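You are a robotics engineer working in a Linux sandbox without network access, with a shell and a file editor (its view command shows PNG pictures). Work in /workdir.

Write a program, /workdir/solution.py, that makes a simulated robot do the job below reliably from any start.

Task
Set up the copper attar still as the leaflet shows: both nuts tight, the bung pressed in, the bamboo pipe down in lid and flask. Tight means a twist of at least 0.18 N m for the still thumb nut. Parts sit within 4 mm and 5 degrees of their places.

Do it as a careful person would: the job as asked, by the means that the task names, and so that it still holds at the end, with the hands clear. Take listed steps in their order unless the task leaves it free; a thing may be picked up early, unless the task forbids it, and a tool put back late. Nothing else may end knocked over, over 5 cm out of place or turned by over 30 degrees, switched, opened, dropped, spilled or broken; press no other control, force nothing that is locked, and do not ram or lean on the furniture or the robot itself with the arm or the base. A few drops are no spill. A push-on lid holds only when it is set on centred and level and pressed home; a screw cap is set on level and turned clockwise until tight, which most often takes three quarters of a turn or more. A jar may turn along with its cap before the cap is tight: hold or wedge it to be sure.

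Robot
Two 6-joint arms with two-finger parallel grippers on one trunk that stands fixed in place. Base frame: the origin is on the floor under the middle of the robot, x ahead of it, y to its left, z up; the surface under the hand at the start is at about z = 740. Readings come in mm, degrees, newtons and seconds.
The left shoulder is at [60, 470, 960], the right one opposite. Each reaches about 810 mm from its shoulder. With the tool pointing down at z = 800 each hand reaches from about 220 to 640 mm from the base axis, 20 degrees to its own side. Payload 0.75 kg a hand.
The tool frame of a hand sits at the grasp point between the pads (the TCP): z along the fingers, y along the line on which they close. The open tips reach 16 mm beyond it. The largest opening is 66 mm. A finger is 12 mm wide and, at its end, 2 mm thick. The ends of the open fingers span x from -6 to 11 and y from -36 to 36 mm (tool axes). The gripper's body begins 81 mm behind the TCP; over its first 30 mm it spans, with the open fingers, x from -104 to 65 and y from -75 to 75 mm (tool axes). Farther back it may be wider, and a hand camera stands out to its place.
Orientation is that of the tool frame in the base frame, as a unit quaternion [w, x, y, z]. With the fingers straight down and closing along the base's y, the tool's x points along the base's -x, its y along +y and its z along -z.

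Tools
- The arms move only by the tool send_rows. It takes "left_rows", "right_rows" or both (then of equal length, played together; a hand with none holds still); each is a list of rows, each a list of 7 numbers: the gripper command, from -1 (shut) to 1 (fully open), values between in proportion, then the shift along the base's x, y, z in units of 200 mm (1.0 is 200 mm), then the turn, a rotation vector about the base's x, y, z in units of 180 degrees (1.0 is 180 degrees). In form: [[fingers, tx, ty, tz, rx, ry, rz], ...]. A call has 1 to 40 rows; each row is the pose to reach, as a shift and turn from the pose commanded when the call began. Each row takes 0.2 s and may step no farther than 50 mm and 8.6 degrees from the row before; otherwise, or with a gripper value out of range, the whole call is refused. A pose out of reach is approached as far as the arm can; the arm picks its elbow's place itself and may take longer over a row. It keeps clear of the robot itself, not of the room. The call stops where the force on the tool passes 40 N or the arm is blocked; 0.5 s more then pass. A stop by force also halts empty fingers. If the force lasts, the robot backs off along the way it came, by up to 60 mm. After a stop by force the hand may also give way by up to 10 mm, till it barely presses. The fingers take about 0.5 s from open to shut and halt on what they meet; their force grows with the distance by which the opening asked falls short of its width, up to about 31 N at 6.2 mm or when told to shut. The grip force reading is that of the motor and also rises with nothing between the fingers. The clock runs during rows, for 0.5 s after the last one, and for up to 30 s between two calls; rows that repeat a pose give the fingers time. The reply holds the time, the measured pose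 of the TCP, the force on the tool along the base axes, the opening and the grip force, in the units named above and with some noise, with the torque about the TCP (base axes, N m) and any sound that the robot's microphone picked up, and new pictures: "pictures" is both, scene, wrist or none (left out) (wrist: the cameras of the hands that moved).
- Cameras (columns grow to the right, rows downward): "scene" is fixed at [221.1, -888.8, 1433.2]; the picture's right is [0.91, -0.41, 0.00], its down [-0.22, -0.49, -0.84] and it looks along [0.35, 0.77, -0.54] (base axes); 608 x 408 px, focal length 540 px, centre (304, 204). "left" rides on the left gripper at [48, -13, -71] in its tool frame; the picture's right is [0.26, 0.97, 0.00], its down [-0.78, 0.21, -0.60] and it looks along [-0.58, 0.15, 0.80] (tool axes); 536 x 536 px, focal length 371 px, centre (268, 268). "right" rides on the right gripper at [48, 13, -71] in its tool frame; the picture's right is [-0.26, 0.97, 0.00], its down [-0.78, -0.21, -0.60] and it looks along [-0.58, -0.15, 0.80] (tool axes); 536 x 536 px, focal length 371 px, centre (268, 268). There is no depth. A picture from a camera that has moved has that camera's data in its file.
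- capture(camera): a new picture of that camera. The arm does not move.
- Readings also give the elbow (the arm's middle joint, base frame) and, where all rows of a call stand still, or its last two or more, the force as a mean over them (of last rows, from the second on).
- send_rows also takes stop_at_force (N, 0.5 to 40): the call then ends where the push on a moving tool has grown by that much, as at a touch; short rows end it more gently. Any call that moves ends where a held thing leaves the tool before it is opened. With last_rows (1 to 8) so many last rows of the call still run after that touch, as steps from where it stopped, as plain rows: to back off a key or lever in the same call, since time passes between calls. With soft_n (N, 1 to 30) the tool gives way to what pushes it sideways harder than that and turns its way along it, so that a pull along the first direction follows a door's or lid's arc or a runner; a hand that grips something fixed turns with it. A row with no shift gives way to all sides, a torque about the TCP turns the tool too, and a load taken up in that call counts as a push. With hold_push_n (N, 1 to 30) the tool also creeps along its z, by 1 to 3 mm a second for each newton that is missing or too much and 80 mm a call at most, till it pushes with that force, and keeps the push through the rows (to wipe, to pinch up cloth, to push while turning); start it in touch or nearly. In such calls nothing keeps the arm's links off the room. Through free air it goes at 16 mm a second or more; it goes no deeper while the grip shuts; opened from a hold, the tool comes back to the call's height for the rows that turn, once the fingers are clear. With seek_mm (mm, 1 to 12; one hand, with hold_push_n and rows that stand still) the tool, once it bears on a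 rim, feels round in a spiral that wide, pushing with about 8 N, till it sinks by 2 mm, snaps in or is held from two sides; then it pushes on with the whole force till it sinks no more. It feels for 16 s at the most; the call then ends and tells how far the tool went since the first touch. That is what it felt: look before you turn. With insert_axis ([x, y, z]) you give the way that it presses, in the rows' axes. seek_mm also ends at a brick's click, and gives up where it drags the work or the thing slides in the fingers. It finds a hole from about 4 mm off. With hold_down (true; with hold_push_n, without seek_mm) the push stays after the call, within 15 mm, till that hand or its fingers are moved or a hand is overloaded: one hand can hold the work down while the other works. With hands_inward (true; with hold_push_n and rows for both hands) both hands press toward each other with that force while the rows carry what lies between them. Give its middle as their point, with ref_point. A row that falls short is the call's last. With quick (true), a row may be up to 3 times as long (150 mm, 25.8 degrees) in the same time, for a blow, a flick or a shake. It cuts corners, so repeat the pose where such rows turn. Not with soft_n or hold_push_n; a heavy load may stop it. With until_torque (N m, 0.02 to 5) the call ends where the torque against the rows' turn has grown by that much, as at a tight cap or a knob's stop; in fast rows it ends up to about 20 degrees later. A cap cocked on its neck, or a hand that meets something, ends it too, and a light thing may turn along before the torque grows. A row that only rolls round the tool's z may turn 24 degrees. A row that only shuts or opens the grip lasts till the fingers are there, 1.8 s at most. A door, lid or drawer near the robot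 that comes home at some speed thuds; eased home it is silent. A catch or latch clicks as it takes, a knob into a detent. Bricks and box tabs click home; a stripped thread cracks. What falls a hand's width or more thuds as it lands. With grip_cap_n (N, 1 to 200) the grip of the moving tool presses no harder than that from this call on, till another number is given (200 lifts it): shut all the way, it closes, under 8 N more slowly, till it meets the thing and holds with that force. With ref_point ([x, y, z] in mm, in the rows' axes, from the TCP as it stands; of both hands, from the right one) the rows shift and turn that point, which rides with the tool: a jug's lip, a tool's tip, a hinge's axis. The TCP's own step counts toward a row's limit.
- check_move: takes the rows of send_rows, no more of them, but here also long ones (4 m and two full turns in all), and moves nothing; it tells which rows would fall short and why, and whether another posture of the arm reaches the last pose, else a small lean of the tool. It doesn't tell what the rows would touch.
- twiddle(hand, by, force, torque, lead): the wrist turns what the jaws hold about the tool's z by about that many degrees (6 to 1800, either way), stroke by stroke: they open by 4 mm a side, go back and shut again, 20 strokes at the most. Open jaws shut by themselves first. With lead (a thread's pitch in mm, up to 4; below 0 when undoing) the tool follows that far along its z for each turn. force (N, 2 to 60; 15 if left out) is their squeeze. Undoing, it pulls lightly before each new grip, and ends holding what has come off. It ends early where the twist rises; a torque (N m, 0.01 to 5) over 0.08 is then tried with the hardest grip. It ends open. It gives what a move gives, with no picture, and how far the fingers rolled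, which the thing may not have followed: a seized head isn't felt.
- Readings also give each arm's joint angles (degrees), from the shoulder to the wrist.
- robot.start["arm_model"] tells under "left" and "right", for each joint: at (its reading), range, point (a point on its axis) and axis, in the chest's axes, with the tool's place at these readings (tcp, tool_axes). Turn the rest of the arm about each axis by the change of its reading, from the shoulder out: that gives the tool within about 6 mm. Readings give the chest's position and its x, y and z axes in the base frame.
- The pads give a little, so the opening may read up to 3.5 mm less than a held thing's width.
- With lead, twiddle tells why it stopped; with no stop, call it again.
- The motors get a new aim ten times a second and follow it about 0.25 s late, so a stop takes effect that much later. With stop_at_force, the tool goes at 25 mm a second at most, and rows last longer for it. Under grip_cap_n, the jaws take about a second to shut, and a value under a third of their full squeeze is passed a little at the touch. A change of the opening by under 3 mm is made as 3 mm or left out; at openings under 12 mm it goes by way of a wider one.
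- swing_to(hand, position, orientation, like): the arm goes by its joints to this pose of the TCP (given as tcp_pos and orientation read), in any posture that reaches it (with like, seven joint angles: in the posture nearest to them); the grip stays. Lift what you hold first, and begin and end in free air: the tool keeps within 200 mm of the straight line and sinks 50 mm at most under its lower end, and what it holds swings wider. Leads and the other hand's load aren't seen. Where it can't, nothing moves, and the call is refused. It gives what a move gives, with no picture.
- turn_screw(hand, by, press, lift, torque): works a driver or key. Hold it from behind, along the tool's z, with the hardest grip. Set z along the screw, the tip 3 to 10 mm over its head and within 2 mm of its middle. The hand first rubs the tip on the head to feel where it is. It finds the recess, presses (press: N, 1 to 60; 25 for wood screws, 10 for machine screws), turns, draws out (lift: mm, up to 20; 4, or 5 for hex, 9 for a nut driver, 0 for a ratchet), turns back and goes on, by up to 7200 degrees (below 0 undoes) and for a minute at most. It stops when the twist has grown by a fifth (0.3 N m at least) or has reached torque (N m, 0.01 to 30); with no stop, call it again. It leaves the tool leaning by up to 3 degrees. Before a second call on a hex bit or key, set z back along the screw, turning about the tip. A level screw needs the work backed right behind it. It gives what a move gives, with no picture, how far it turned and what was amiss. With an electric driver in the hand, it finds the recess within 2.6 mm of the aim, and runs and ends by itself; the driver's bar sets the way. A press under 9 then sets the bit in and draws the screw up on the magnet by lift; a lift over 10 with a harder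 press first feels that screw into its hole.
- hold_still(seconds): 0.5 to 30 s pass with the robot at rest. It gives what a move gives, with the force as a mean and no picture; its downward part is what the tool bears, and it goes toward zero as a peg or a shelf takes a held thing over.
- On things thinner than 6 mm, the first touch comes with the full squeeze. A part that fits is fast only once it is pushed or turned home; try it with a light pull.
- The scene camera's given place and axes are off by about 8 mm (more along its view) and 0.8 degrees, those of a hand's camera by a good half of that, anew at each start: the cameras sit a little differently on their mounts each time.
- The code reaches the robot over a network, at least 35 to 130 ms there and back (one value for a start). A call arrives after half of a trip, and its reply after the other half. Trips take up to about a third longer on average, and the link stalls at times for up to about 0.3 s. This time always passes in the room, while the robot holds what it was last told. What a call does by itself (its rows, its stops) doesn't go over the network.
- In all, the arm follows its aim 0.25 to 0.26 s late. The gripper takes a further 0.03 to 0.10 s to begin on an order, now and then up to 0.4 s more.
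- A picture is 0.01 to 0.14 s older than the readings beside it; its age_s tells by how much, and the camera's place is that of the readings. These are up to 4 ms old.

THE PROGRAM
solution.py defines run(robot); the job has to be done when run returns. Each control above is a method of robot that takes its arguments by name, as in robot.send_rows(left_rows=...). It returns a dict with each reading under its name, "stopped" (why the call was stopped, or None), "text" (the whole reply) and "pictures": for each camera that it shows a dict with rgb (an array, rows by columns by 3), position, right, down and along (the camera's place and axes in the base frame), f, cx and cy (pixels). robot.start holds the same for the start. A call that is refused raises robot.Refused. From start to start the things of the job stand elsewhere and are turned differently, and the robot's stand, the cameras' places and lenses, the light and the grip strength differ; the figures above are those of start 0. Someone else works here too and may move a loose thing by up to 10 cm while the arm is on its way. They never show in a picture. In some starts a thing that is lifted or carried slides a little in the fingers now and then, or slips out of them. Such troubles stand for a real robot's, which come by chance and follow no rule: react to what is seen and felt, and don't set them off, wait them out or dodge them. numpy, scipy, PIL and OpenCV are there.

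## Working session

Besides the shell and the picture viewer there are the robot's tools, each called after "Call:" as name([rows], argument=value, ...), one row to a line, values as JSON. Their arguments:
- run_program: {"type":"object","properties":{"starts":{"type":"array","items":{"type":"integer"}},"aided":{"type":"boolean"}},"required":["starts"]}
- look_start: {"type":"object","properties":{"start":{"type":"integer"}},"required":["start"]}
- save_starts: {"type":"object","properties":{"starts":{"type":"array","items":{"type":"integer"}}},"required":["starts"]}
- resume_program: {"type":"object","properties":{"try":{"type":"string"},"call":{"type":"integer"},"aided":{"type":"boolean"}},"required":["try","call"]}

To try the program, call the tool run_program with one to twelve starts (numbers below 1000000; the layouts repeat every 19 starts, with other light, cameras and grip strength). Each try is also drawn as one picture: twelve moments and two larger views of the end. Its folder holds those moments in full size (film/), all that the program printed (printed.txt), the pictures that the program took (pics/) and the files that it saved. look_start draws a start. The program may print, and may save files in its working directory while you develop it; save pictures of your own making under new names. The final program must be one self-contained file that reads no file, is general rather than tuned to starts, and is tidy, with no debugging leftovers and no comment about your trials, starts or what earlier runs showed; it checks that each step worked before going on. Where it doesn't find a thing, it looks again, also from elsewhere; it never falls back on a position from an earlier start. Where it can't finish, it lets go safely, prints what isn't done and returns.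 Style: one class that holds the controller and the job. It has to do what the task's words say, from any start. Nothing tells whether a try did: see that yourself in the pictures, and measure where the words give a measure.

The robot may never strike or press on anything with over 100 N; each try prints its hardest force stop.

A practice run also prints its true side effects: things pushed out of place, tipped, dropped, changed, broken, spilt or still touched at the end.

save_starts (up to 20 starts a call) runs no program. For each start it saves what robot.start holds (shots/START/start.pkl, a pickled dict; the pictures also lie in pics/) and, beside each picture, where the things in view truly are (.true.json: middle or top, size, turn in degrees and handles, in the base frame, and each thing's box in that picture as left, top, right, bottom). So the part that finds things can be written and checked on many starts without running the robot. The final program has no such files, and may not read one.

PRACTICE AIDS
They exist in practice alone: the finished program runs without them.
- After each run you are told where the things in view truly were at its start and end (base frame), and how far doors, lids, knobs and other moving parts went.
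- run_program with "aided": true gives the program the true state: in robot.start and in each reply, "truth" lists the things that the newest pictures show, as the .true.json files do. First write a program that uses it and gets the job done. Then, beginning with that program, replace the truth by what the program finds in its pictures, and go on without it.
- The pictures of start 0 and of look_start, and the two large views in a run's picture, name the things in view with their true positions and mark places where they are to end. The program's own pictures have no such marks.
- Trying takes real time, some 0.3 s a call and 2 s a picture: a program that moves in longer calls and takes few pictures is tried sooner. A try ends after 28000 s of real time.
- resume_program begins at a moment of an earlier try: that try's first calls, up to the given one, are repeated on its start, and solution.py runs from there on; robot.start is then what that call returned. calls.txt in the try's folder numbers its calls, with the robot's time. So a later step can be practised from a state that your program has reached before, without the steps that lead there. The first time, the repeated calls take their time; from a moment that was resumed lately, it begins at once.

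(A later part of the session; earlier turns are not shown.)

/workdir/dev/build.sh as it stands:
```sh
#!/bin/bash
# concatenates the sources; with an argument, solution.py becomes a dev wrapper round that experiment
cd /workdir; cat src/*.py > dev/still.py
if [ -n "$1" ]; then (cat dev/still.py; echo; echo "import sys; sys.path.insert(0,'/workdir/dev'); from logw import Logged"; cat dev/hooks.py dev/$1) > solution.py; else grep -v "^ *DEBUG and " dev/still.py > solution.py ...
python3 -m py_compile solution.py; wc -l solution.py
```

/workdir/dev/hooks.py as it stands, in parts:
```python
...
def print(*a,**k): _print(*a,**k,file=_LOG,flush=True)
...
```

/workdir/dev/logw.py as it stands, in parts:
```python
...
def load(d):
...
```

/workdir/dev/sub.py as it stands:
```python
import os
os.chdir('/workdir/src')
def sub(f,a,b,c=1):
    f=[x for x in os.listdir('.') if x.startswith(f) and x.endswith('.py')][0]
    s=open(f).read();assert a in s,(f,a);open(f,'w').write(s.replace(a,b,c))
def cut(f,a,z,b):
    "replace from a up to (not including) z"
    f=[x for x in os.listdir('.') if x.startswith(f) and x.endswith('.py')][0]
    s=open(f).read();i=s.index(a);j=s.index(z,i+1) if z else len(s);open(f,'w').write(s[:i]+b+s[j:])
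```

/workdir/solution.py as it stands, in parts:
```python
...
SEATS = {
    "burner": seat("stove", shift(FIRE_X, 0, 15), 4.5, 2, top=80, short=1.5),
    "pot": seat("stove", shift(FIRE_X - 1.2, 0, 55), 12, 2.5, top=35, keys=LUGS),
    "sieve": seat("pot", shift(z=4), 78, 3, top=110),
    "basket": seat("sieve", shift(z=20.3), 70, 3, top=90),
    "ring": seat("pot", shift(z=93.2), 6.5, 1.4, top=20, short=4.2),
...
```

```bash
cd /workdir; for d in runs/072_*; do echo == $d; sed -n '/saved insta_pipe/,$p' $d/dev.txt | grep -iE "misfit|setback|force|span|seat" | tail -12 | cut -c1-220; done
```

```text
== runs/072_start207
  misfit 0.6 z-1.1 t0.4
  lid [0.95, 0.92]  bung [0.89, 0.87]  pipe [0.74, 0.8]  misfit 1.8 z-4.6 t2.4
== runs/072_start208
Setback: the pipe hasn't stayed in its seat.
  rack [0.9, 0.87] 22.2/1.3 21.6/1.4 20.5/0.4 | 14.1/0.9 6.6/0.4 4.8/0.5 3.5/0.3 | 0.3/0.8 0.3/2.1!6 |  stove [0.9, 0.87]  lid [0.87, 0.85]  lid [0.94, 0.92]  stove [0.94, 0.91]  lid [0.89, 0.87]  tub [0.78, 0.74]  flask
  misfit 2.5 z0.5 t0.1
  confirm#573 0.81 35.4/3.0 19.7/1.3 8.8/0.7 5.5/1.2 |  confirm#578 0.70 5.9/0.4 2.1/0.6 -0.2/1.0 -2.3/1.0 -2.4/1.0 | 0.2/2.9 0.1/2.0 -0.1/1.5 -0.1/0.6 |  stove [0.9, 0.88]  lid [0.89, 0.87]  tub [0.88, 0.84]  flask [0.8
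  misfit 2.4 z0.3 t0.0
  confirm#601 0.75 35.8/0.9 19.7/0.6 12.2/0.4 8.0/0.4 5.6/0.5 |  confirm#607 0.87 3.0/0.8 0.3/0.8 | -0.3/0.6 -0.3/3.0 -0.3/2.8 0.6/3.9 9.3/2.3 9.4/3.7 5.4/2.1 5.5/2.0 5.2/0.5 5.2/0.7 5.4/2.4!1 5.1/0.7 5.1/0.7!1 5.1/0.9!1
  stove [0.9, 0.87]  lid [0.85, 0.87]  lid [0.94, 0.9]  stove [0.92, 0.89]  lid [0.92, 0.88]  tub [0.8, 0.77]  flask [0.45, 0.53, 0.79]  span [-84.    2.2] [91.4  0.1] [89.4  2.9]
  misfit 4.2 z3.5 t7.7
  confirm#669 0.77 36.4/1.8 19.2/0.9 11.7/1.0 8.2/0.3 6.1/0.5 |  confirm#675 0.86 1.3/1.2 2.9/0.8 -2.5/1.5 -1.9/0.9 | -0.5/3.2 1.1/3.4 7.8/1.4 10.1/1.9 9.4/2.7 7.8/2.1 4.7/0.4 | 4.9/0.6 4.8/0.6 4.8/0.5 5.2/2.5 4.8/2.4 2.
  misfit 1.1 z0.3 t0.1
  misfit 1.1 z-0.7 t0.2
  lid [0.94, 0.91]  bung [0.82, 0.8]  pipe [0.65, 0.79]  misfit 2.4 z-5.2 t4.1
== runs/072_start210
  misfit 1.2 z0.4 t0.2
  lid [0.91, 0.89]  bung [0.88, 0.86]  pipe [0.67, 0.76]  misfit 2.7 z-4.9 t3.1
== runs/072_start213
  misfit 0.8 z0.7 t0.6
  lid [0.89, 0.85]  bung [0.83, 0.8]  pipe [0.36, 0.78]  misfit 4.0 z-8.2 t5.7
Setback: the pipe hasn't stayed in its seat.
  lid [0.91, 0.88]  bung [0.8, 0.8]  pipe [0.82, 0.81]  misfit 3.9 z-7.5 t5.3
  rack [0.79, 0.77] 23.1/2.1 20.8/1.1 20.6/1.4 21.3/1.1 19.7/0.8 | 12.7/0.4 7.7/0.2 4.2/0.9 3.4/1.2 | -0.1/1.3!5 -0.1/2.4!10 |  stove [0.84, 0.85]  lid [0.73, 0.72]  lid [0.85, 0.83]  stove [0.85, 0.83]  lid [0.91, 0.89]
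  misfit 1.2 z0.8 t0.1
  confirm#680 0.94 32.9/4.3 17.8/1.2 11.4/1.6 5.7/1.9 |  confirm#685 0.89 2.0/1.8 0.3/1.7 0.3/2.9 -0.1/1.5 -0.1/0.3 | 0.2/3.1 0.2/3.0 0.3/2.8 0.2/2.7 0.1/2.7 0.2/2.6 0.0/2.0 -0.1/2.2 0.1/1.8 0.1/1.7 -0.0/1.7 0.1/1.8 -0.0
  misfit 1.7 z0.1 t0.0
  misfit 1.3 z0.2 t0.2
  lid [0.91, 0.88]  bung [0.89, 0.86]  pipe [0.69, 0.78]  misfit 1.2 z-4.6 t2.2
== runs/072_start218
  misfit 0.8 z0.5 t0.2
  lid [0.88, 0.84]  bung [0.68, 0.76]  pipe [0.38, 0.77]  misfit 6.2 z-10.7 t6.6
Setback: the pipe hasn't stayed in its seat.
  lid [0.9, 0.87]  bung [0.88, 0.87]  pipe [0.82, 0.8]  misfit 6.2 z-10.6 t6.7
  rack [0.91, 0.89] 24.7/2.7 22.0/2.4 22.2/4.4 19.1/1.3 18.2/1.3 18.1/1.6 18.0/0.6 | 14.1/1.0!2 6.0/2.4 3.4/2.6 | 0.5/1.4!4 0.2/0.7!9 |  stove [0.82, 0.82]  lid [0.82, 0.81]  lid [0.9, 0.87]  stove [0.87, 0.85]  lid [0.8
  misfit 2.9 z0.5 t0.3
  confirm#519 0.91 32.5/0.8 18.8/0.4 10.6/0.5 8.1/0.7 6.1/0.1 |  confirm#525 0.61 3.3/0.6 0.2/1.8 -1.7/0.9 | -0.0/3.3 -0.0/3.4 0.2/2.2 -0.0/1.8 -0.1/1.8 -0.1/1.8 -0.1/1.7 0.0/1.5 -0.1/1.5 -0.1/1.4 -0.1/1.3 -0.1/1.0 |  st
  misfit 2.0 z0.2 t0.1
  confirm#555 0.88 34.4/0.7 18.6/0.5 10.8/1.0 5.9/1.0 |  confirm#560 0.87 1.3/1.4 0.4/1.8 0.4/1.4 -0.5/0.1 | 0.0/0.4 2.0/3.6 2.4/0.4 | 2.4/2.2 2.9/2.0 5.0/1.1 5.2/3.0 3.6/3.3 3.5/2.1 3.3/0.9 | 2.7/1.0 -0.1/2.3 -0.1/2.1 0
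  misfit 1.0 z0.2 t0.0
  misfit 1.3 z0.4 t0.5
  lid [0.9, 0.89]  bung [0.76, 0.81]  pipe [0.51, 0.77]  misfit 1.4 z-2.5 t1.1
== runs/072_start219
  rack [0.84, 0.83] 22.2/2.3 21.2/1.0 20.1/1.4 20.2/0.6 | 14.5/1.5 7.3/0.8 4.6/0.8!1 2.9/0.2 | -0.4/0.6!3 -0.4/1.6!8 -0.8/4.1!13 |  stove [0.71, 0.75]  lid [0.61, 0.69]  lid [0.72, 0.71]  stove [0.9, 0.88]  lid [0.91, 0.
  misfit 2.4 z0.5 t0.1
  confirm#535 0.59 31.9/0.7 17.5/1.0 10.7/1.4 7.1/0.6 6.9/1.1 6.3/0.5 |  confirm#542 0.50 2.8/0.5 0.2/1.0 0.2/1.1 0.2/1.1 -0.1/1.0 | 0.3/2.9 0.3/2.6 0.2/2.6 -0.5/1.7 -0.5/1.6 -0.5/1.5 -0.6/1.4 -0.6/1.3 -0.6/1.3 -0.7/1.0 
  misfit 2.5 z0.6 t0.5
  confirm#572 0.91 34.6/3.2 17.4/0.7 9.9/2.4 7.7/1.8!1 6.3/1.2 |  confirm#578 0.91 2.9/0.7 -0.4/0.9 | -0.2/2.6 0.1/1.9 -0.1/1.9 -0.1/1.8 0.5/0.8 |  stove [0.91, 0.89]  lid [0.92, 0.89]  tub [0.76, 0.77]  flask [0.75, 0.8
  misfit 0.9 z0.5 t0.1
  confirm#601 0.97 31.3/2.5 18.0/0.8 11.1/0.8 6.8/0.7 |  confirm#606 0.94 3.1/0.7 1.2/0.7 -1.0/1.6 -1.4/0.6 | 0.1/1.9 -0.0/2.0 -0.1/2.4 -0.1/1.8 -0.1/1.8 -0.1/1.8 -0.1/1.8 0.1/0.9 |  stove [0.93, 0.9]  lid [0.9, 0.87]  t
  misfit 0.9 z0.7 t0.1
  misfit 0.8 z0.0 t0.3
  lid [0.91, 0.89]  bung [0.89, 0.87]  pipe [0.55, 0.77]  misfit 2.5 z-5.6 t3.4
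Setback: the pipe hasn't stayed in its seat.
  lid [0.95, 0.92]  bung [0.88, 0.86]  pipe [0.82, 0.79]  misfit 2.8 z-5.1 t3.2
== runs/072_start221
  misfit 0.5 z0.8 t0.2
  lid [0.94, 0.92]  bung [0.72, 0.83]  pipe [0.41, 0.79]  misfit 3.8 z-8.5 t4.7
Setback: the pipe hasn't stayed in its seat.
  lid [0.91, 0.88]  bung [0.9, 0.87]  pipe [0.81, 0.78]  misfit 3.9 z-8.4 t4.8
  rack [0.72, 0.87] 25.9/1.0 21.9/0.4 20.6/0.4 | 14.6/0.3 6.7/0.6 4.8/0.6 3.2/0.6 | 1.6/1.4!8 |  stove [0.8, 0.86]  lid [0.8, 0.81]  lid [0.93, 0.9]  stove [0.84, 0.88]  lid [0.91, 0.88]  tub [0.53, 0.77]  flask [0.57, 0
  misfit 2.7 z0.1 t0.2
  confirm#552 0.62 33.9/1.2 18.4/0.4 10.7/0.9 8.1/0.4 6.4/0.4 |  confirm#558 0.72 2.8/0.9 1.5/0.4 -0.5/0.1 | 0.2/2.5 0.2/2.7 0.2/2.7 0.2/2.7 0.3/2.8 0.2/2.5 0.2/2.4 -0.1/1.6 -0.1/1.6 -0.2/1.6 -0.0/1.5 -0.0/1.4 -0.2/1.1 |
  misfit 1.1 z0.4 t0.0
  misfit 0.5 z1.9 t0.3
  lid [0.94, 0.91]  bung [0.85, 0.85]  pipe [0.51, 0.77]  misfit 1.3 z-3.4 t1.5
== runs/072_start224
  misfit 0.8 z-0.9 t0.3
  lid [0.76, 0.88]  bung [0.9, 0.86]  pipe [0.45, 0.8]  misfit 6.7 z-12.7 t7.5
Setback: the pipe hasn't stayed in its seat.
  rack [0.93, 0.9] 22.3/1.8 21.9/1.8 21.2/0.4 20.8/0.5 | 13.6/0.4 7.4/0.5 5.0/0.6 3.4/0.4 | 0.0/0.6!2 0.0/0.7!7 |  stove [0.88, 0.85]  lid [0.87, 0.85]  lid [0.94, 0.92]  stove [0.9, 0.88]  lid [0.91, 0.89]  tub [0.47, 0
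  misfit 2.2 z0.5 t0.1
  confirm#845 0.78 35.5/2.0 18.6/1.2 10.1/0.7 7.7/0.9 5.4/0.8 |  confirm#851 0.61 2.6/0.5 1.5/0.7 -0.3/0.1 | 0.3/4.0 0.2/3.3 0.1/2.9 -0.1/2.6 -0.2/2.4 -0.2/2.3 -0.0/2.1 -0.0/2.1 -0.1/2.1 -0.1/2.1 -0.1/2.1 -0.1/2.0 -0.1/1
  stove [0.91, 0.88]  lid [0.87, 0.83]  lid [0.93, 0.9]  stove [0.93, 0.9]  lid [0.92, 0.9]  tub [0.86, 0.82]  flask [0.88, 0.87]  span [-84.9  -1.9] [92.6 -0.4] [93.  -1.2]
  misfit 1.2 z0.3 t0.1
  misfit 1.1 z0.5 t0.7
  lid [0.92, 0.89]  bung [0.87, 0.87]  pipe [0.72, 0.8]  misfit 0.9 z-3.7 t1.1
```

```bash
cd /workdir; grep -n "sunk" src/*.py; wc -l src/*.py
```

```text
src/e_job_data.py:66:def seat(base, at, gate, play, top=None, keys=((0, 0, 0),), short=0.0, proud=0.0, sunk=0.0):
src/e_job_data.py:72:    or be sunk by its own weight.
src/e_job_data.py:75:                  short=short, proud=proud, sunk=sunk)
src/e_job_data.py:92:    "pipe": seat("bung", shift(0.7, 0, 2) @ turn(Y, -0.7), 22, 1.6, keys=[(LEG_X, 0, 0), (-LEG_X, 0, 56)], sunk=2.5)}
src/h_class_work.py:252:        return sideways < 6 and -4 * SEATS[name].sunk - 5 < height < SEATS[name].gate - 2
src/h_class_work.py:264:        return sideways < within and -3 - SEATS[name].sunk < height < short + 2.5 and slant < 4.5
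src/i_class_job.py:131:        """Sets spout and bung apart again. A pipe that has sunk between them first goes back to its rack."""
   170 src/a_math.py
   209 src/b_parts.py
   198 src/c_pictures.py
   100 src/d_room.py
   141 src/e_job_data.py
   277 src/f_class_move.py
   474 src/g_class_see.py
   478 src/h_class_work.py
   189 src/i_class_job.py
     3 src/z_run.py
  2239 total
```

```bash
cd /workdir; cat src/i_class_job.py; sed -n 235,275p src/h_class_work.py
```

```text
    # ------------------------------------------------------------ the job

    def get_ready(self, name, again):
        """Finds the parts, and sees to it that the pot won't cut off the way to a nut."""
        self.take_stock()
        for nut in NUTS:
            behind = (self.things[nut].pose - self.seat_pose("pot"))[:2, 3] if nut in self.things else (0, 0)
            if behind[X] > 0 and length(behind) < 180:
                self.persist(self.fetch, nut)

    def fetch(self, name, again):
        self.locate(name)
        self.move_aside(name, self.plan(name, aside=True))

    def move_aside(self, name, plan):
        """Lifts a part till it hangs free, sees how it does, and sets it down on the plan's spot."""
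        arm = plan.arm
        self.pick(name, plan)
        self.travel(arm, self.tool(arm, self.raised(arm, arm.aim, TABLE + 2 * shape_of(name).radius)))
        self.measure(arm, at_seat=False)
        self.set_down(arm, plan.spot)
        if 5 < lean(plan.spot) < 50:
            self.things[name].pose = shift(*apply(plan.spot, shape_of(name).middle)[:2], TABLE)
        if lean(plan.spot) > 5:
            self.locate(name)

    def uncover(self, name):
        """Takes away any loose nut that lies on a part or leans against it."""
        def covers(nut):
            over, under = (apply(self.things[of].pose, shape_of(of).points[::2]) for of in (nut, name))
            return (cdist(over, under[under[:, Z] < over[:, Z].max() - 4]) < 3).any()

        for nut in NUTS:
            if nut in self.things and nut not in (name, *self.built) and covers(nut):
                self.locate(nut)
                if covers(nut):
                    self.move_aside(nut, self.plan(nut, aside=True))

    def install(self, name, again):
        """Takes a part from wherever it is to its seat, by way of the other hand if need be."""
        if again or name not in self.things or name in NUTS:
            self.locate(name)
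        if not (self.near_seat(name) and self.inspect(name, SEATS[name].proud)):
            if again and name == "pipe":
                self.restore_span(name, again)
            if again < ATTEMPTS / 2:
                self.uncover(name)
            plan = self.plan(name)
            for _ in range(4):
                if plan.spot is not None:
                    self.move_aside(name, plan)
                    plan = self.plan(name)
            self.pick(name, plan)
            self.put_in(name, plan)
            self.let_go(plan.arm, plan.hold.opening)
            if not self.inspect(name, SEATS[name].proud):
                raise RuntimeError(f"the {name} hasn't stayed in its seat")
        self.built.append(name)

    def clamp(self, name, again):
        """Runs the handier nut almost down, so that the lid stays level, and then tightens both."""
        if again:
            self.centre("pot", 12 / again)
        near, far = sorted(NUTS, key=lambda nut: self.things[nut].pose[X, 3])
        for nut, turns in ((near, EASY_TURNS), (far, MOST_TURNS), (near, MOST_TURNS)):
            while self.threads[nut].turns < turns and not self.is_tight(nut):
                self.screw(nut, turns)
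        self.see_pot()
        for nut in NUTS:
            if not (self.is_tight(nut) and self.sits(nut, 1, 6)):
                self.threads[nut].turns, self.threads[nut].excess = FEWEST_TURNS, 0.0
                raise RuntimeError(f"the {nut} isn't down and tight on the {name}")

    def centre(self, name, again):
        """Sets the closed pot straight by its spout, if turning the nuts has shifted it.

        The spout is to stand a little to the side away from the tub, for the pipe's sake. The load
        bends the arm, so each further try allows for what the last one was off by.
        """
        aim = SPOUT_X
        for count in range(6):
            leeway = again + 0.3 * count
            pot, spout = self.see_pot() - np.array([FIRE_X, 0])
            DEBUG and print("  pot", np.round(pot, 1), np.round(spout, 1))
            central = max(length(pot), length(spout)) < 3.2 + leeway / 3
            if central and spout[X] < SPOUT_X + 0.5 + leeway and self.sits(name, 1, 9):
                return
            if count:
                aim = np.clip(aim - np.clip(0.6 * (spout[X] - SPOUT_X), -1, 1), -3, 2)
            pose = self.things[name].pose
            seated = facing_like(self.seat_pose(name) @ shift(aim, 0, 1), pose)
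            self.nudge("lid", seated @ inverse(pose), 4, apply(inverse(SEATS["lid"].at), LUGS))
            self.things[name].pose = seated
        raise RuntimeError(f"the {name} doesn't sit straight in the stove")

    def press_home(self, name, again):
        """Presses on the bung's head with the fingertips till it snaps in."""
        if again:
            self.locate(name)
        plan = self.plan(name, change=SAME)
        arm = plan.arm
        self.approach(name, plan)
        arm.opening = 24
        on_top = self.things[name].pose @ shift(z=10.5) @ plan.grasp
        self.lower(arm, on_top, 4, FINGERTIPS, 1)
        self.lower(arm, on_top, -6, FINGERTIPS)
        snapped = self.press(arm, PRESS_FORCE)
        self.rise(arm, 50)
        self.set_fingers(arm, 66)
        if not (self.inspect(name, -1) and (snapped or again)):
            raise RuntimeError(f"the {name} may not be right in")

    def line_up(self, name, again):
        """Shifts tub and flask within their play, till the bung is as far from the spout as the pipe needs."""
        for leeway in 0.1 * np.arange(6) + again / 4:
            spout, tub, flask = self.see_receiver()
            DEBUG and print("  span", np.round(spout, 1), np.round(tub, 1), np.round(flask, 1))
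            way = np.array([np.clip(spout[X] + SPAN, TUB_X - 2, TUB_X + 2.6), 0]) - flask
            if not self.sits(name, 0, 6):
                change = self.seat_pose(name) @ inverse(self.things[name].pose)
                self.nudge(name, about(self.seat_pose(name)[:3, 3], turn(Z, -heading(change))) @ change, 4)
            elif abs(way[X]) < 1 + leeway and length(flask - (TUB_X, 0)) < 3.6 + min(leeway, 0.3):
                return
            elif (flask + way - tub)[X] > 2.2 or abs(tub[Y]) > 1.8:
                self.nudge("tub", self.along_stove((TUB_X + 1.8, 0) - tub), 0)
            else:
                self.nudge(name, self.along_stove(way + 0.7 * unit(way)), 3)
        raise RuntimeError(f"the {name} doesn't line up with the spout")

    def restore_span(self, name, again):
        """Sets spout and bung apart again. A pipe that has sunk between them first goes back to its rack."""
        sideways, height, _ = self.misfit(name)
        if sideways < 20 and height < 0 and "rack" in self.things:
            self.move_aside(name, self.plan(name, aside=True))
        if self.misfit(name)[0] > 100:
            self.centre("pot", again / 2)
            self.line_up("flask", again)

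    def is_laden(self, arm):
        """Whether the fingers still have hold of their part, if only by a thinner place."""
        return arm.held and self.reading(arm, "finger_gap") > min(arm.plan.hold.width - 6, 6)

    def put_away(self, arm):
        """Sets the held part down on the handiest free spot, going by how it was seen or else meant to be held."""
        spots = sorted(self.free_spots(arm.held, self.free_room(arm.held)),
                       key=lambda spot: abs(length((spot[:3, 3] - shoulder(arm.side))[:2]) - 400))
        for in_hand, spot in itertools.product((arm.in_hand, inverse(arm.plan.grasp)), spots + [arm.plan.source]):
            if self.is_laden(arm):
                arm.in_hand = in_hand
                arm.plan.hold = Record(width=self.reading(arm, "finger_gap") + 1.5, opening=arm.plan.hold.opening)
                with contextlib.suppress(RuntimeError):
                    self.set_down(arm, spot)

    def free_hands(self):
        """Leaves what is held in its seat or on the table, and draws the hands back."""
        for arm in self.arms:
            name = arm.held
            if self.is_laden(arm) and name not in self.built and not self.near_seat(name):
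                self.failed_tilts[name].append(lean(arm.plan.grasp @ DOWN))
                self.put_away(arm)
            if arm.held or not arm.parked and arm.opening < 66:
                self.let_go(arm)

    def persist(self, step, name):
        """Does a step, and begins it afresh where it goes wrong; tells whether it got done."""
        for again in range(ATTEMPTS):
            try:
                step(name, again)
                return True
            except (*TROUBLES, self.robot.Refused) as trouble:
                print(f"Setback: {trouble}.")
                with contextlib.suppress(*TROUBLES, self.robot.Refused):
                    self.free_hands()
        return False

    def run(self):
        after = {NUTS[-1]: [(self.clamp, "lid"), (self.centre, "pot")],
                 "bung": [(self.press_home, "bung"), (self.line_up, "flask")]}
        steps = [(self.get_ready, "parts")]
        for name in SEATS:
            steps += [(self.install, name), *after.get(name, ())]
        while steps and self.persist(*steps[0]):
            del steps[0]
        for arm in self.arms * 2:
            with contextlib.suppress(*TROUBLES, self.robot.Refused):
                self.park(arm)
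        undone = ", ".join(f"{step.__name__.replace('_', ' ')} {name}" for step, name in steps)
        print(f"Not done: {undone}." if steps else "The still is set up.")

    def set_down(self, arm, spot):
        name, opening = arm.held, arm.plan.hold.opening
        spot = spot @ self.handiest(arm, spot, HOVER, opening)
        self.travel(arm, shift(z=HOVER + 10) @ spot @ inverse(arm.in_hand))
        self.check_grip(arm, name, arm.plan.hold)
        if name == "pipe" and "rack" in self.things and length(difference(spot, self.things["rack"].pose)) < 25:
            spot = self.aim_at_rack(arm)
        tool = spot @ inverse(arm.in_hand)
        self.lower(arm, tool, 3, FINGERTIPS, 3)
        self.lower(arm, tool, -5, FINGERTIPS)
        self.let_go(arm, opening)
        self.things[name].pose = spot

    def near_seat(self, name):
        if "stove" not in self.things or SEATS[name].base not in self.built:
            return False
        sideways, height, _ = self.misfit(name)
        return sideways < 6 and -4 * SEATS[name].sunk - 5 < height < SEATS[name].gate - 2

    def misfit(self, name):
        """How far a part is from its seat: sideways, in height, and by its lean."""
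        offset = inverse(self.seat_pose(name)) @ self.things[name].pose
        keys = SEATS[name].keys
        sideways = length((apply(offset, keys)[:, None] - keys)[..., :2]).min(axis=1).max()
        return sideways, (apply(offset, keys) - keys)[:, Z].mean(), lean(offset)

    def sits(self, name, short=0.0, within=3.5):
        sideways, height, slant = self.misfit(name)
        DEBUG and print("  misfit %.1f z%.1f t%.1f" % (sideways, height, slant))
        return sideways < within and -3 - SEATS[name].sunk < height < short + 2.5 and slant < 4.5

    def clear_seat(self, arm):
        """Lifts a part that hangs so askew over its seat that it would knock against it as it is levelled."""
        place, offset = SEATS[arm.held], inverse(self.seat_pose(arm.held)) @ self.things[arm.held].pose
        spare = (apply(offset, place.keys) - place.keys)[:, Z].min() - place.top
        if spare < 8:
            self.rise(arm, HOVER - spare)

    def put_in(self, name, plan):
        """Threads the held part into its seat, and keeps hold of it till it is seen to be there.
```

```bash
cd /workdir; ls runs/072_start224; for d in runs/072_*; do echo == $d; cat $d/printed.txt | tail -8 | cut -c1-200; done; grep -n -i "force" runs/072_start224/calls.txt | grep -v "stop_at_force" | head
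```

```text
calls.txt
dev.txt
film
film.png
log.pkl
pics
printed.txt
solution.py
state_get_r_parts.pkl
state_insta_bung.pkl
state_insta_flask.pkl
state_insta_lid.pkl
state_insta_pipe.pkl
state_insta_pot.pkl
state_insta_ring.pkl
state_insta_tub.pkl
state_press_bung.pkl
views.pkl
== runs/072_start207
pipe True
== runs/072_start208
pipe True
== runs/072_start210
pipe True
== runs/072_start213
pipe True
== runs/072_start218
pipe True
== runs/072_start219
pipe True
== runs/072_start221
pipe True
== runs/072_start224
pipe True
```

```bash
cd /workdir; python3 - <<'E'
import pickle
L=pickle.load(open('runs/072_start224/log.pkl','rb'))
print(type(L),len(L)); print(str(L[5])[:600])
for i,e in enumerate(L):
    s=str(e)
    if 'passed' in s or '40 N' in s or 'blocked' in s: print(i,s[:700])
E
grep -c . runs/072_start224/dev.txt; grep -n "Setback\|saved" runs/072_start224/dev.txt | cut -c1-200
```

```text
<class 'tuple'> 4
131
2:== saved get_r_parts call 0 t=0 cpu 0
5:== saved insta_pot call 62 t=108 cpu 38
14:Setback: the pot sits too awkwardly in the fingers.
30:== saved insta_ring call 261 t=444 cpu 62
45:== saved insta_lid call 348 t=614 cpu 86
55:== saved insta_tub call 406 t=713 cpu 97
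67:== saved insta_flask call 485 t=865 cpu 109
69:Setback: the flask isn't where it was.
90:== saved insta_bung call 637 t=1119 cpu 129
100:== saved press_bung call 689 t=1194 cpu 137
111:== saved insta_pipe call 721 t=1252 cpu 143
120:Setback: the pipe hasn't stayed in its seat.
129:  confirm#845 0.78 35.5/2.0 18.6/1.2 10.1/0.7 7.7/0.9 5.4/0.8 |  confirm#851 0.61 2.6/0.5 1.5/0.7 -0.3/0.1 | 0.3/4.0 0.2/3.3 0.1/2.9 -0.1/2.6 -0.2/2.4 -0.2/2.3 -0.0/2.1 -0.0/2.1 -0.1/2.1 -0.1/2.1 Traceback (most recent call last):
  File "<stdin>", line 3, in <module>
IndexError: tuple index out of range
```

```bash
cd /workdir; cat dev/calls.py | head -40; sed -n 5,30p runs/072_start224/dev.txt | cut -c1-600;  sed -n 67,90p runs/072_start224/dev.txt | cut -c1-500
```

```text
from off import *
np.set_printoptions(suppress=True,linewidth=200)
d,a,lo,hi=sys.argv[1:5]
for n,name,kw,r in load('/workdir/runs/'+d):
    if int(lo)<=n<=int(hi):
        if name=='capture': print(n,name,kw);continue
        rows=kw.get(a+'_rows')
        print(n,name,len(rows) if rows else list(kw),np.round(np.array(rows[-1])*[1,200,200,200,180,180,180],1) if rows else '',r[a+'_tcp_pos'],'F',r[a+'_wrist_force'],r[a+'_finger_gap'],r[a+'_joint angles'],(r['stopped'] or '')[:30])
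== saved insta_pot call 62 t=108 cpu 38
 plan pot left cost 26.7 tilt 1 w 15 at (545,270,740) lean 0 via(542,296)
  confirm#65 0.92 32.8/0.5 18.1/0.5 10.7/1.0 7.2/0.4 6.0/0.4 |  confirm#71 0.85 2.9/0.7 0.9/0.5 -0.4/1.2 -2.1/1.4 -2.3/1.2 -3.0/2.1 -2.9/0.7 -2.8/3.0 0.5/1.4 4.1/2.7 4.1/2.1 4.1/2.0 2.1/1.3 -2.3/1.7 -4.5/0.8 -4.8/4.1 4.5/0.3 4.6/1.8 4.7/3.5 2.4/1.7 -0.7/0.1 |  gap 14.7
  pot [0.43, 0.87]  hold#97 (1.1,0.9,-1.2,-1.0,-2.9,-0.3)
 19.2/2.4 8.5/2.6 5.4/0.8 4.4/0.6 3.2/0.4 | 1.3/1.1 -0.2/2.6 -0.9/3.0!8 | plan pot left cost 21.6 tilt 41 w 15 at (542,296,740) lean 0 
  confirm#112 0.76 32.6/1.0 16.6/2.5 11.7/0.2 8.3/0.5 5.3/0.9 |  confirm#118 0.79 1.7/1.1 -1.2/0.6 |  gap 15.7
  stove [0.82, 0.8]  pot [0.33, 0.87]  hold#129 (-4.8,-0.1,2.3,-2.5,-4.7,16.5)
 54.1/8.8 |  stove [0.86, 0.83]  pot [0.59, 0.87]  hold#134 (-5.1,0.7,2.7,-4.0,-5.2,19.1)
  misfit 12.0 z51.3 t3.7
Setback: the pot sits too awkwardly in the fingers.
 16.8/3.0 8.1/2.2 6.4/0.3 4.7/0.7 4.7/0.4 4.2/0.7 4.0/1.5 2.6/2.7 | -0.2/2.6!2 -0.2/3.2!6 -0.4/3.4!7 |  pot [0.69, 0.85]  close#163 pot True 0.78
 plan pot left cost 31.9 tilt 1 w 15 at (545,299,740) lean 0 via(542,296)
  confirm#167 0.93 34.6/0.9 17.8/0.6 10.6/0.6 7.4/1.1 5.4/1.3 |  confirm#173 0.93 1.7/1.0 0.8/0.9 -1.2/2.1 -1.1/0.1 |  gap 14.7
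  pot [0.6, 0.57, 0.85]  hold#182 (0.5,-1.6,-0.8,7.8,-0.3,2.7)
 22.0/3.6 18.3/1.3 7.3/1.2 4.5/0.8 2.4/1.0 | -1.2/0.9 -1.5/0.6 -1.7/0.5!3 | plan pot left cost 26.9 tilt 41 w 15 at (542,296,740) lean 0 
  confirm#197 0.92 32.6/2.4 17.0/1.2 10.2/0.8 7.6/0.5 6.1/0.6 |  confirm#203 0.88 3.7/2.6 1.0/0.9 -1.4/2.4 -1.3/1.4 -1.9/1.6 -2.4/0.7 |  gap 15.7
  stove [0.81, 0.78]  pot [0.41, 0.89]  hold#218 (-1.3,1.4,-5.8,-7.5,-3.5,14.0)
 58.4/3.0 |  stove [0.88, 0.85]  pot [0.52, 0.84]  hold#223 (0.5,2.5,-4.3,-8.0,-3.4,14.0)
  misfit 3.2 z55.5 t1.6
  stove [0.84, 0.8]  pot [0.8, 0.84]  hold#231 (-2.0,1.8,-5.5,-8.2,-3.8,14.7)
 53.5/4.6 41.4/4.5 24.5/4.3 25.2/0.7 20.5/1.5 17.6/1.7 17.0/1.5 20.4/2.1 20.0/2.1 20.0/1.8 17.3/2.7 16.0/1.2 15.1/2.1 14.5/1.7 14.6/1.7 | 10.0/3.1 8.6/3.8!1 -1.2/1.3 |  stove [0.89, 0.87]  pot [0.75, 0.84]  hold#252 (-2.5,1.9,-6.9,-7.7,-4.2,15.0)
  misfit 1.9 z0.4 t0.4
  stove [0.91, 0.88]  pot [0.92, 0.9]  misfit 2.0 z0.4 t0.1
  inspect#261 0.93 True

== saved insta_ring call 261 t=444 cpu 62
== saved insta_flask call 485 t=865 cpu 109
 plan flask right cost 8.6 tilt 9 w 29.5 at (499,-470,740) lean 0 via(310,72)
Setback: the flask isn't where it was.
  flask [0.12, 0.21, 0.24]  close#494 flask False 0.30
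  find flask True (585.7,-484.1,740.0) lean 0
  flask [0.86, 0.83]  close#505 flask True 0.86
 plan flask right cost 8.7 tilt 11 w 29.5 at (585,-484,741) lean 0 via(310,72)
  confirm#508 0.85 30.4/2.3 16.2/0.4 10.5/0.6 7.5/0.3 5.8/0.5 |  confirm#514 0.83 1.2/0.4 -0.6/0.7 |  gap 29.7
  flask [0.79, 0.84]  hold#521 (-2.7,-0.5,-0.0,-0.4,1.2,-0.0)
 19.7/1.4 7.2/1.9 5.6/1.3 4.0/0.6 2.6/0.9 | -1.1/0.7 -1.2/1.2 -1.4/1.9 -1.5/2.7!2 | plan flask left cost 2.7 tilt 14 w 29.5 at (310,72,740) lean 0 
  confirm#541 0.92 37.0/3.6 18.1/2.1 12.2/0.8 7.5/1.4 5.7/1.2 |  confirm#547 0.88 2.9/1.3 0.1/1.5 -0.0/0.8 |  gap 30.1
  tub [0.88, 0.85]  flask [0.86, 0.9]  hold#560 (2.0,0.1,-1.1,-0.1,0.2,-1.5)
 70.6/0.4 55.0/0.2 43.9/0.3 26.7/0.7 13.4/1.0 10.5/1.3 5.8/3.3 6.5/3.5 7.1/1.7 7.3/0.7 | 7.6/4.6 6.4/3.5 6.3/3.8!5 |  tub [0.93, 0.91]  flask [0.92, 0.89]  hold#575 (1.9,0.1,-0.9,-0.2,0.2,-1.6)
  misfit 3.7 z6.2 t0.5
  tub [0.82, 0.8]  flask [0.82, 0.84]  hold#584 (2.2,0.3,-0.9,-0.5,2.3,-0.1)
 70.3/2.5 54.5/1.0 37.3/1.0 24.4/1.0 15.0/0.6 11.7/0.6 7.3/2.4 6.3/3.0 7.5/3.1 7.7/1.4 7.8/0.4 | 7.2/4.9 6.4/3.1 6.4/2.9 6.4/3.7!4 |  tub [0.83, 0.81]  flask [0.91, 0.89]  hold#601 (2.1,0.3,-0.9,-0.5,2.2,-0.1)
  misfit 3.5 z6.3 t0.5
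  tub [0.84, 0.84]  flask [0.93, 0.9]  hold#610 (2.4,0.3,-1.0,-0.6,3.1,-0.2)
 71.0/2.2 57.5/2.2 40.6/1.5 25.4/1.2 15.9/0.5 9.4/1.4 7.6/1.8 5.6/3.2 5.7/2.1 6.4/1.0 11.7/0.7 8.9/0.4 | 3.7/0.7 4.0/1.4 2.9/0.5 0.7/0.3 |  tub [0.88, 0.88]  flask [0.94, 0.93]  hold#628 (2.5,0.3,-0.9,-0.5,3.1,-0.1)
  misfit 0.3 z0.5 t0.3
  tub [0.84, 0.9]  flask [0.87, 0.84]  misfit 0.7 z0.5 t0.1
  inspect#637 0.87 True

== saved insta_bung call 637 t=1119 cpu 129
```

```bash
cd /workdir/dev; python3 - <<'E'
from off import *
for n,name,kw,r in load('/workdir/runs/072_start224'):
    if r.get('stopped'): print(n,name,r['stopped'][:150], r['left_wrist_force'], r['right_wrist_force'], r['left_tcp_pos'], r['right_tcp_pos'])
E
python3 - <<'E'
from sub import *
sub('e_','sunk=2.5)','sunk=1.7)')
sub('h_','-4 * SEATS[name].sunk - 5','-6 * SEATS[name].sunk - 5')
E
cd ..; bash dev/build.sh; python3 dev/unused.py; awk 'length>120' solution.py; grep -c DEBUG solution.py; wc -l solution.py; cd dev; timeout 300 python3 fake.py | tail -5
```

```text
137 send_rows stopped in row 5 (left hand): the force on the tool passed its limit at 40 N (the readings are from after the stop); the commanded pose is now the mea [-5.8, 7.0, -5.6] [0.9, -0.8, 1.9] [540.2, 1.2, 940.6] [316.2, -515.3, 1086.3]
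2227 solution.py
method __init__
local get_ready {'again', 'name'}
local fetch {'again'}
0
2227 solution.py
install pipe
The still is set up.
nudge tub
nudge lid
923
```

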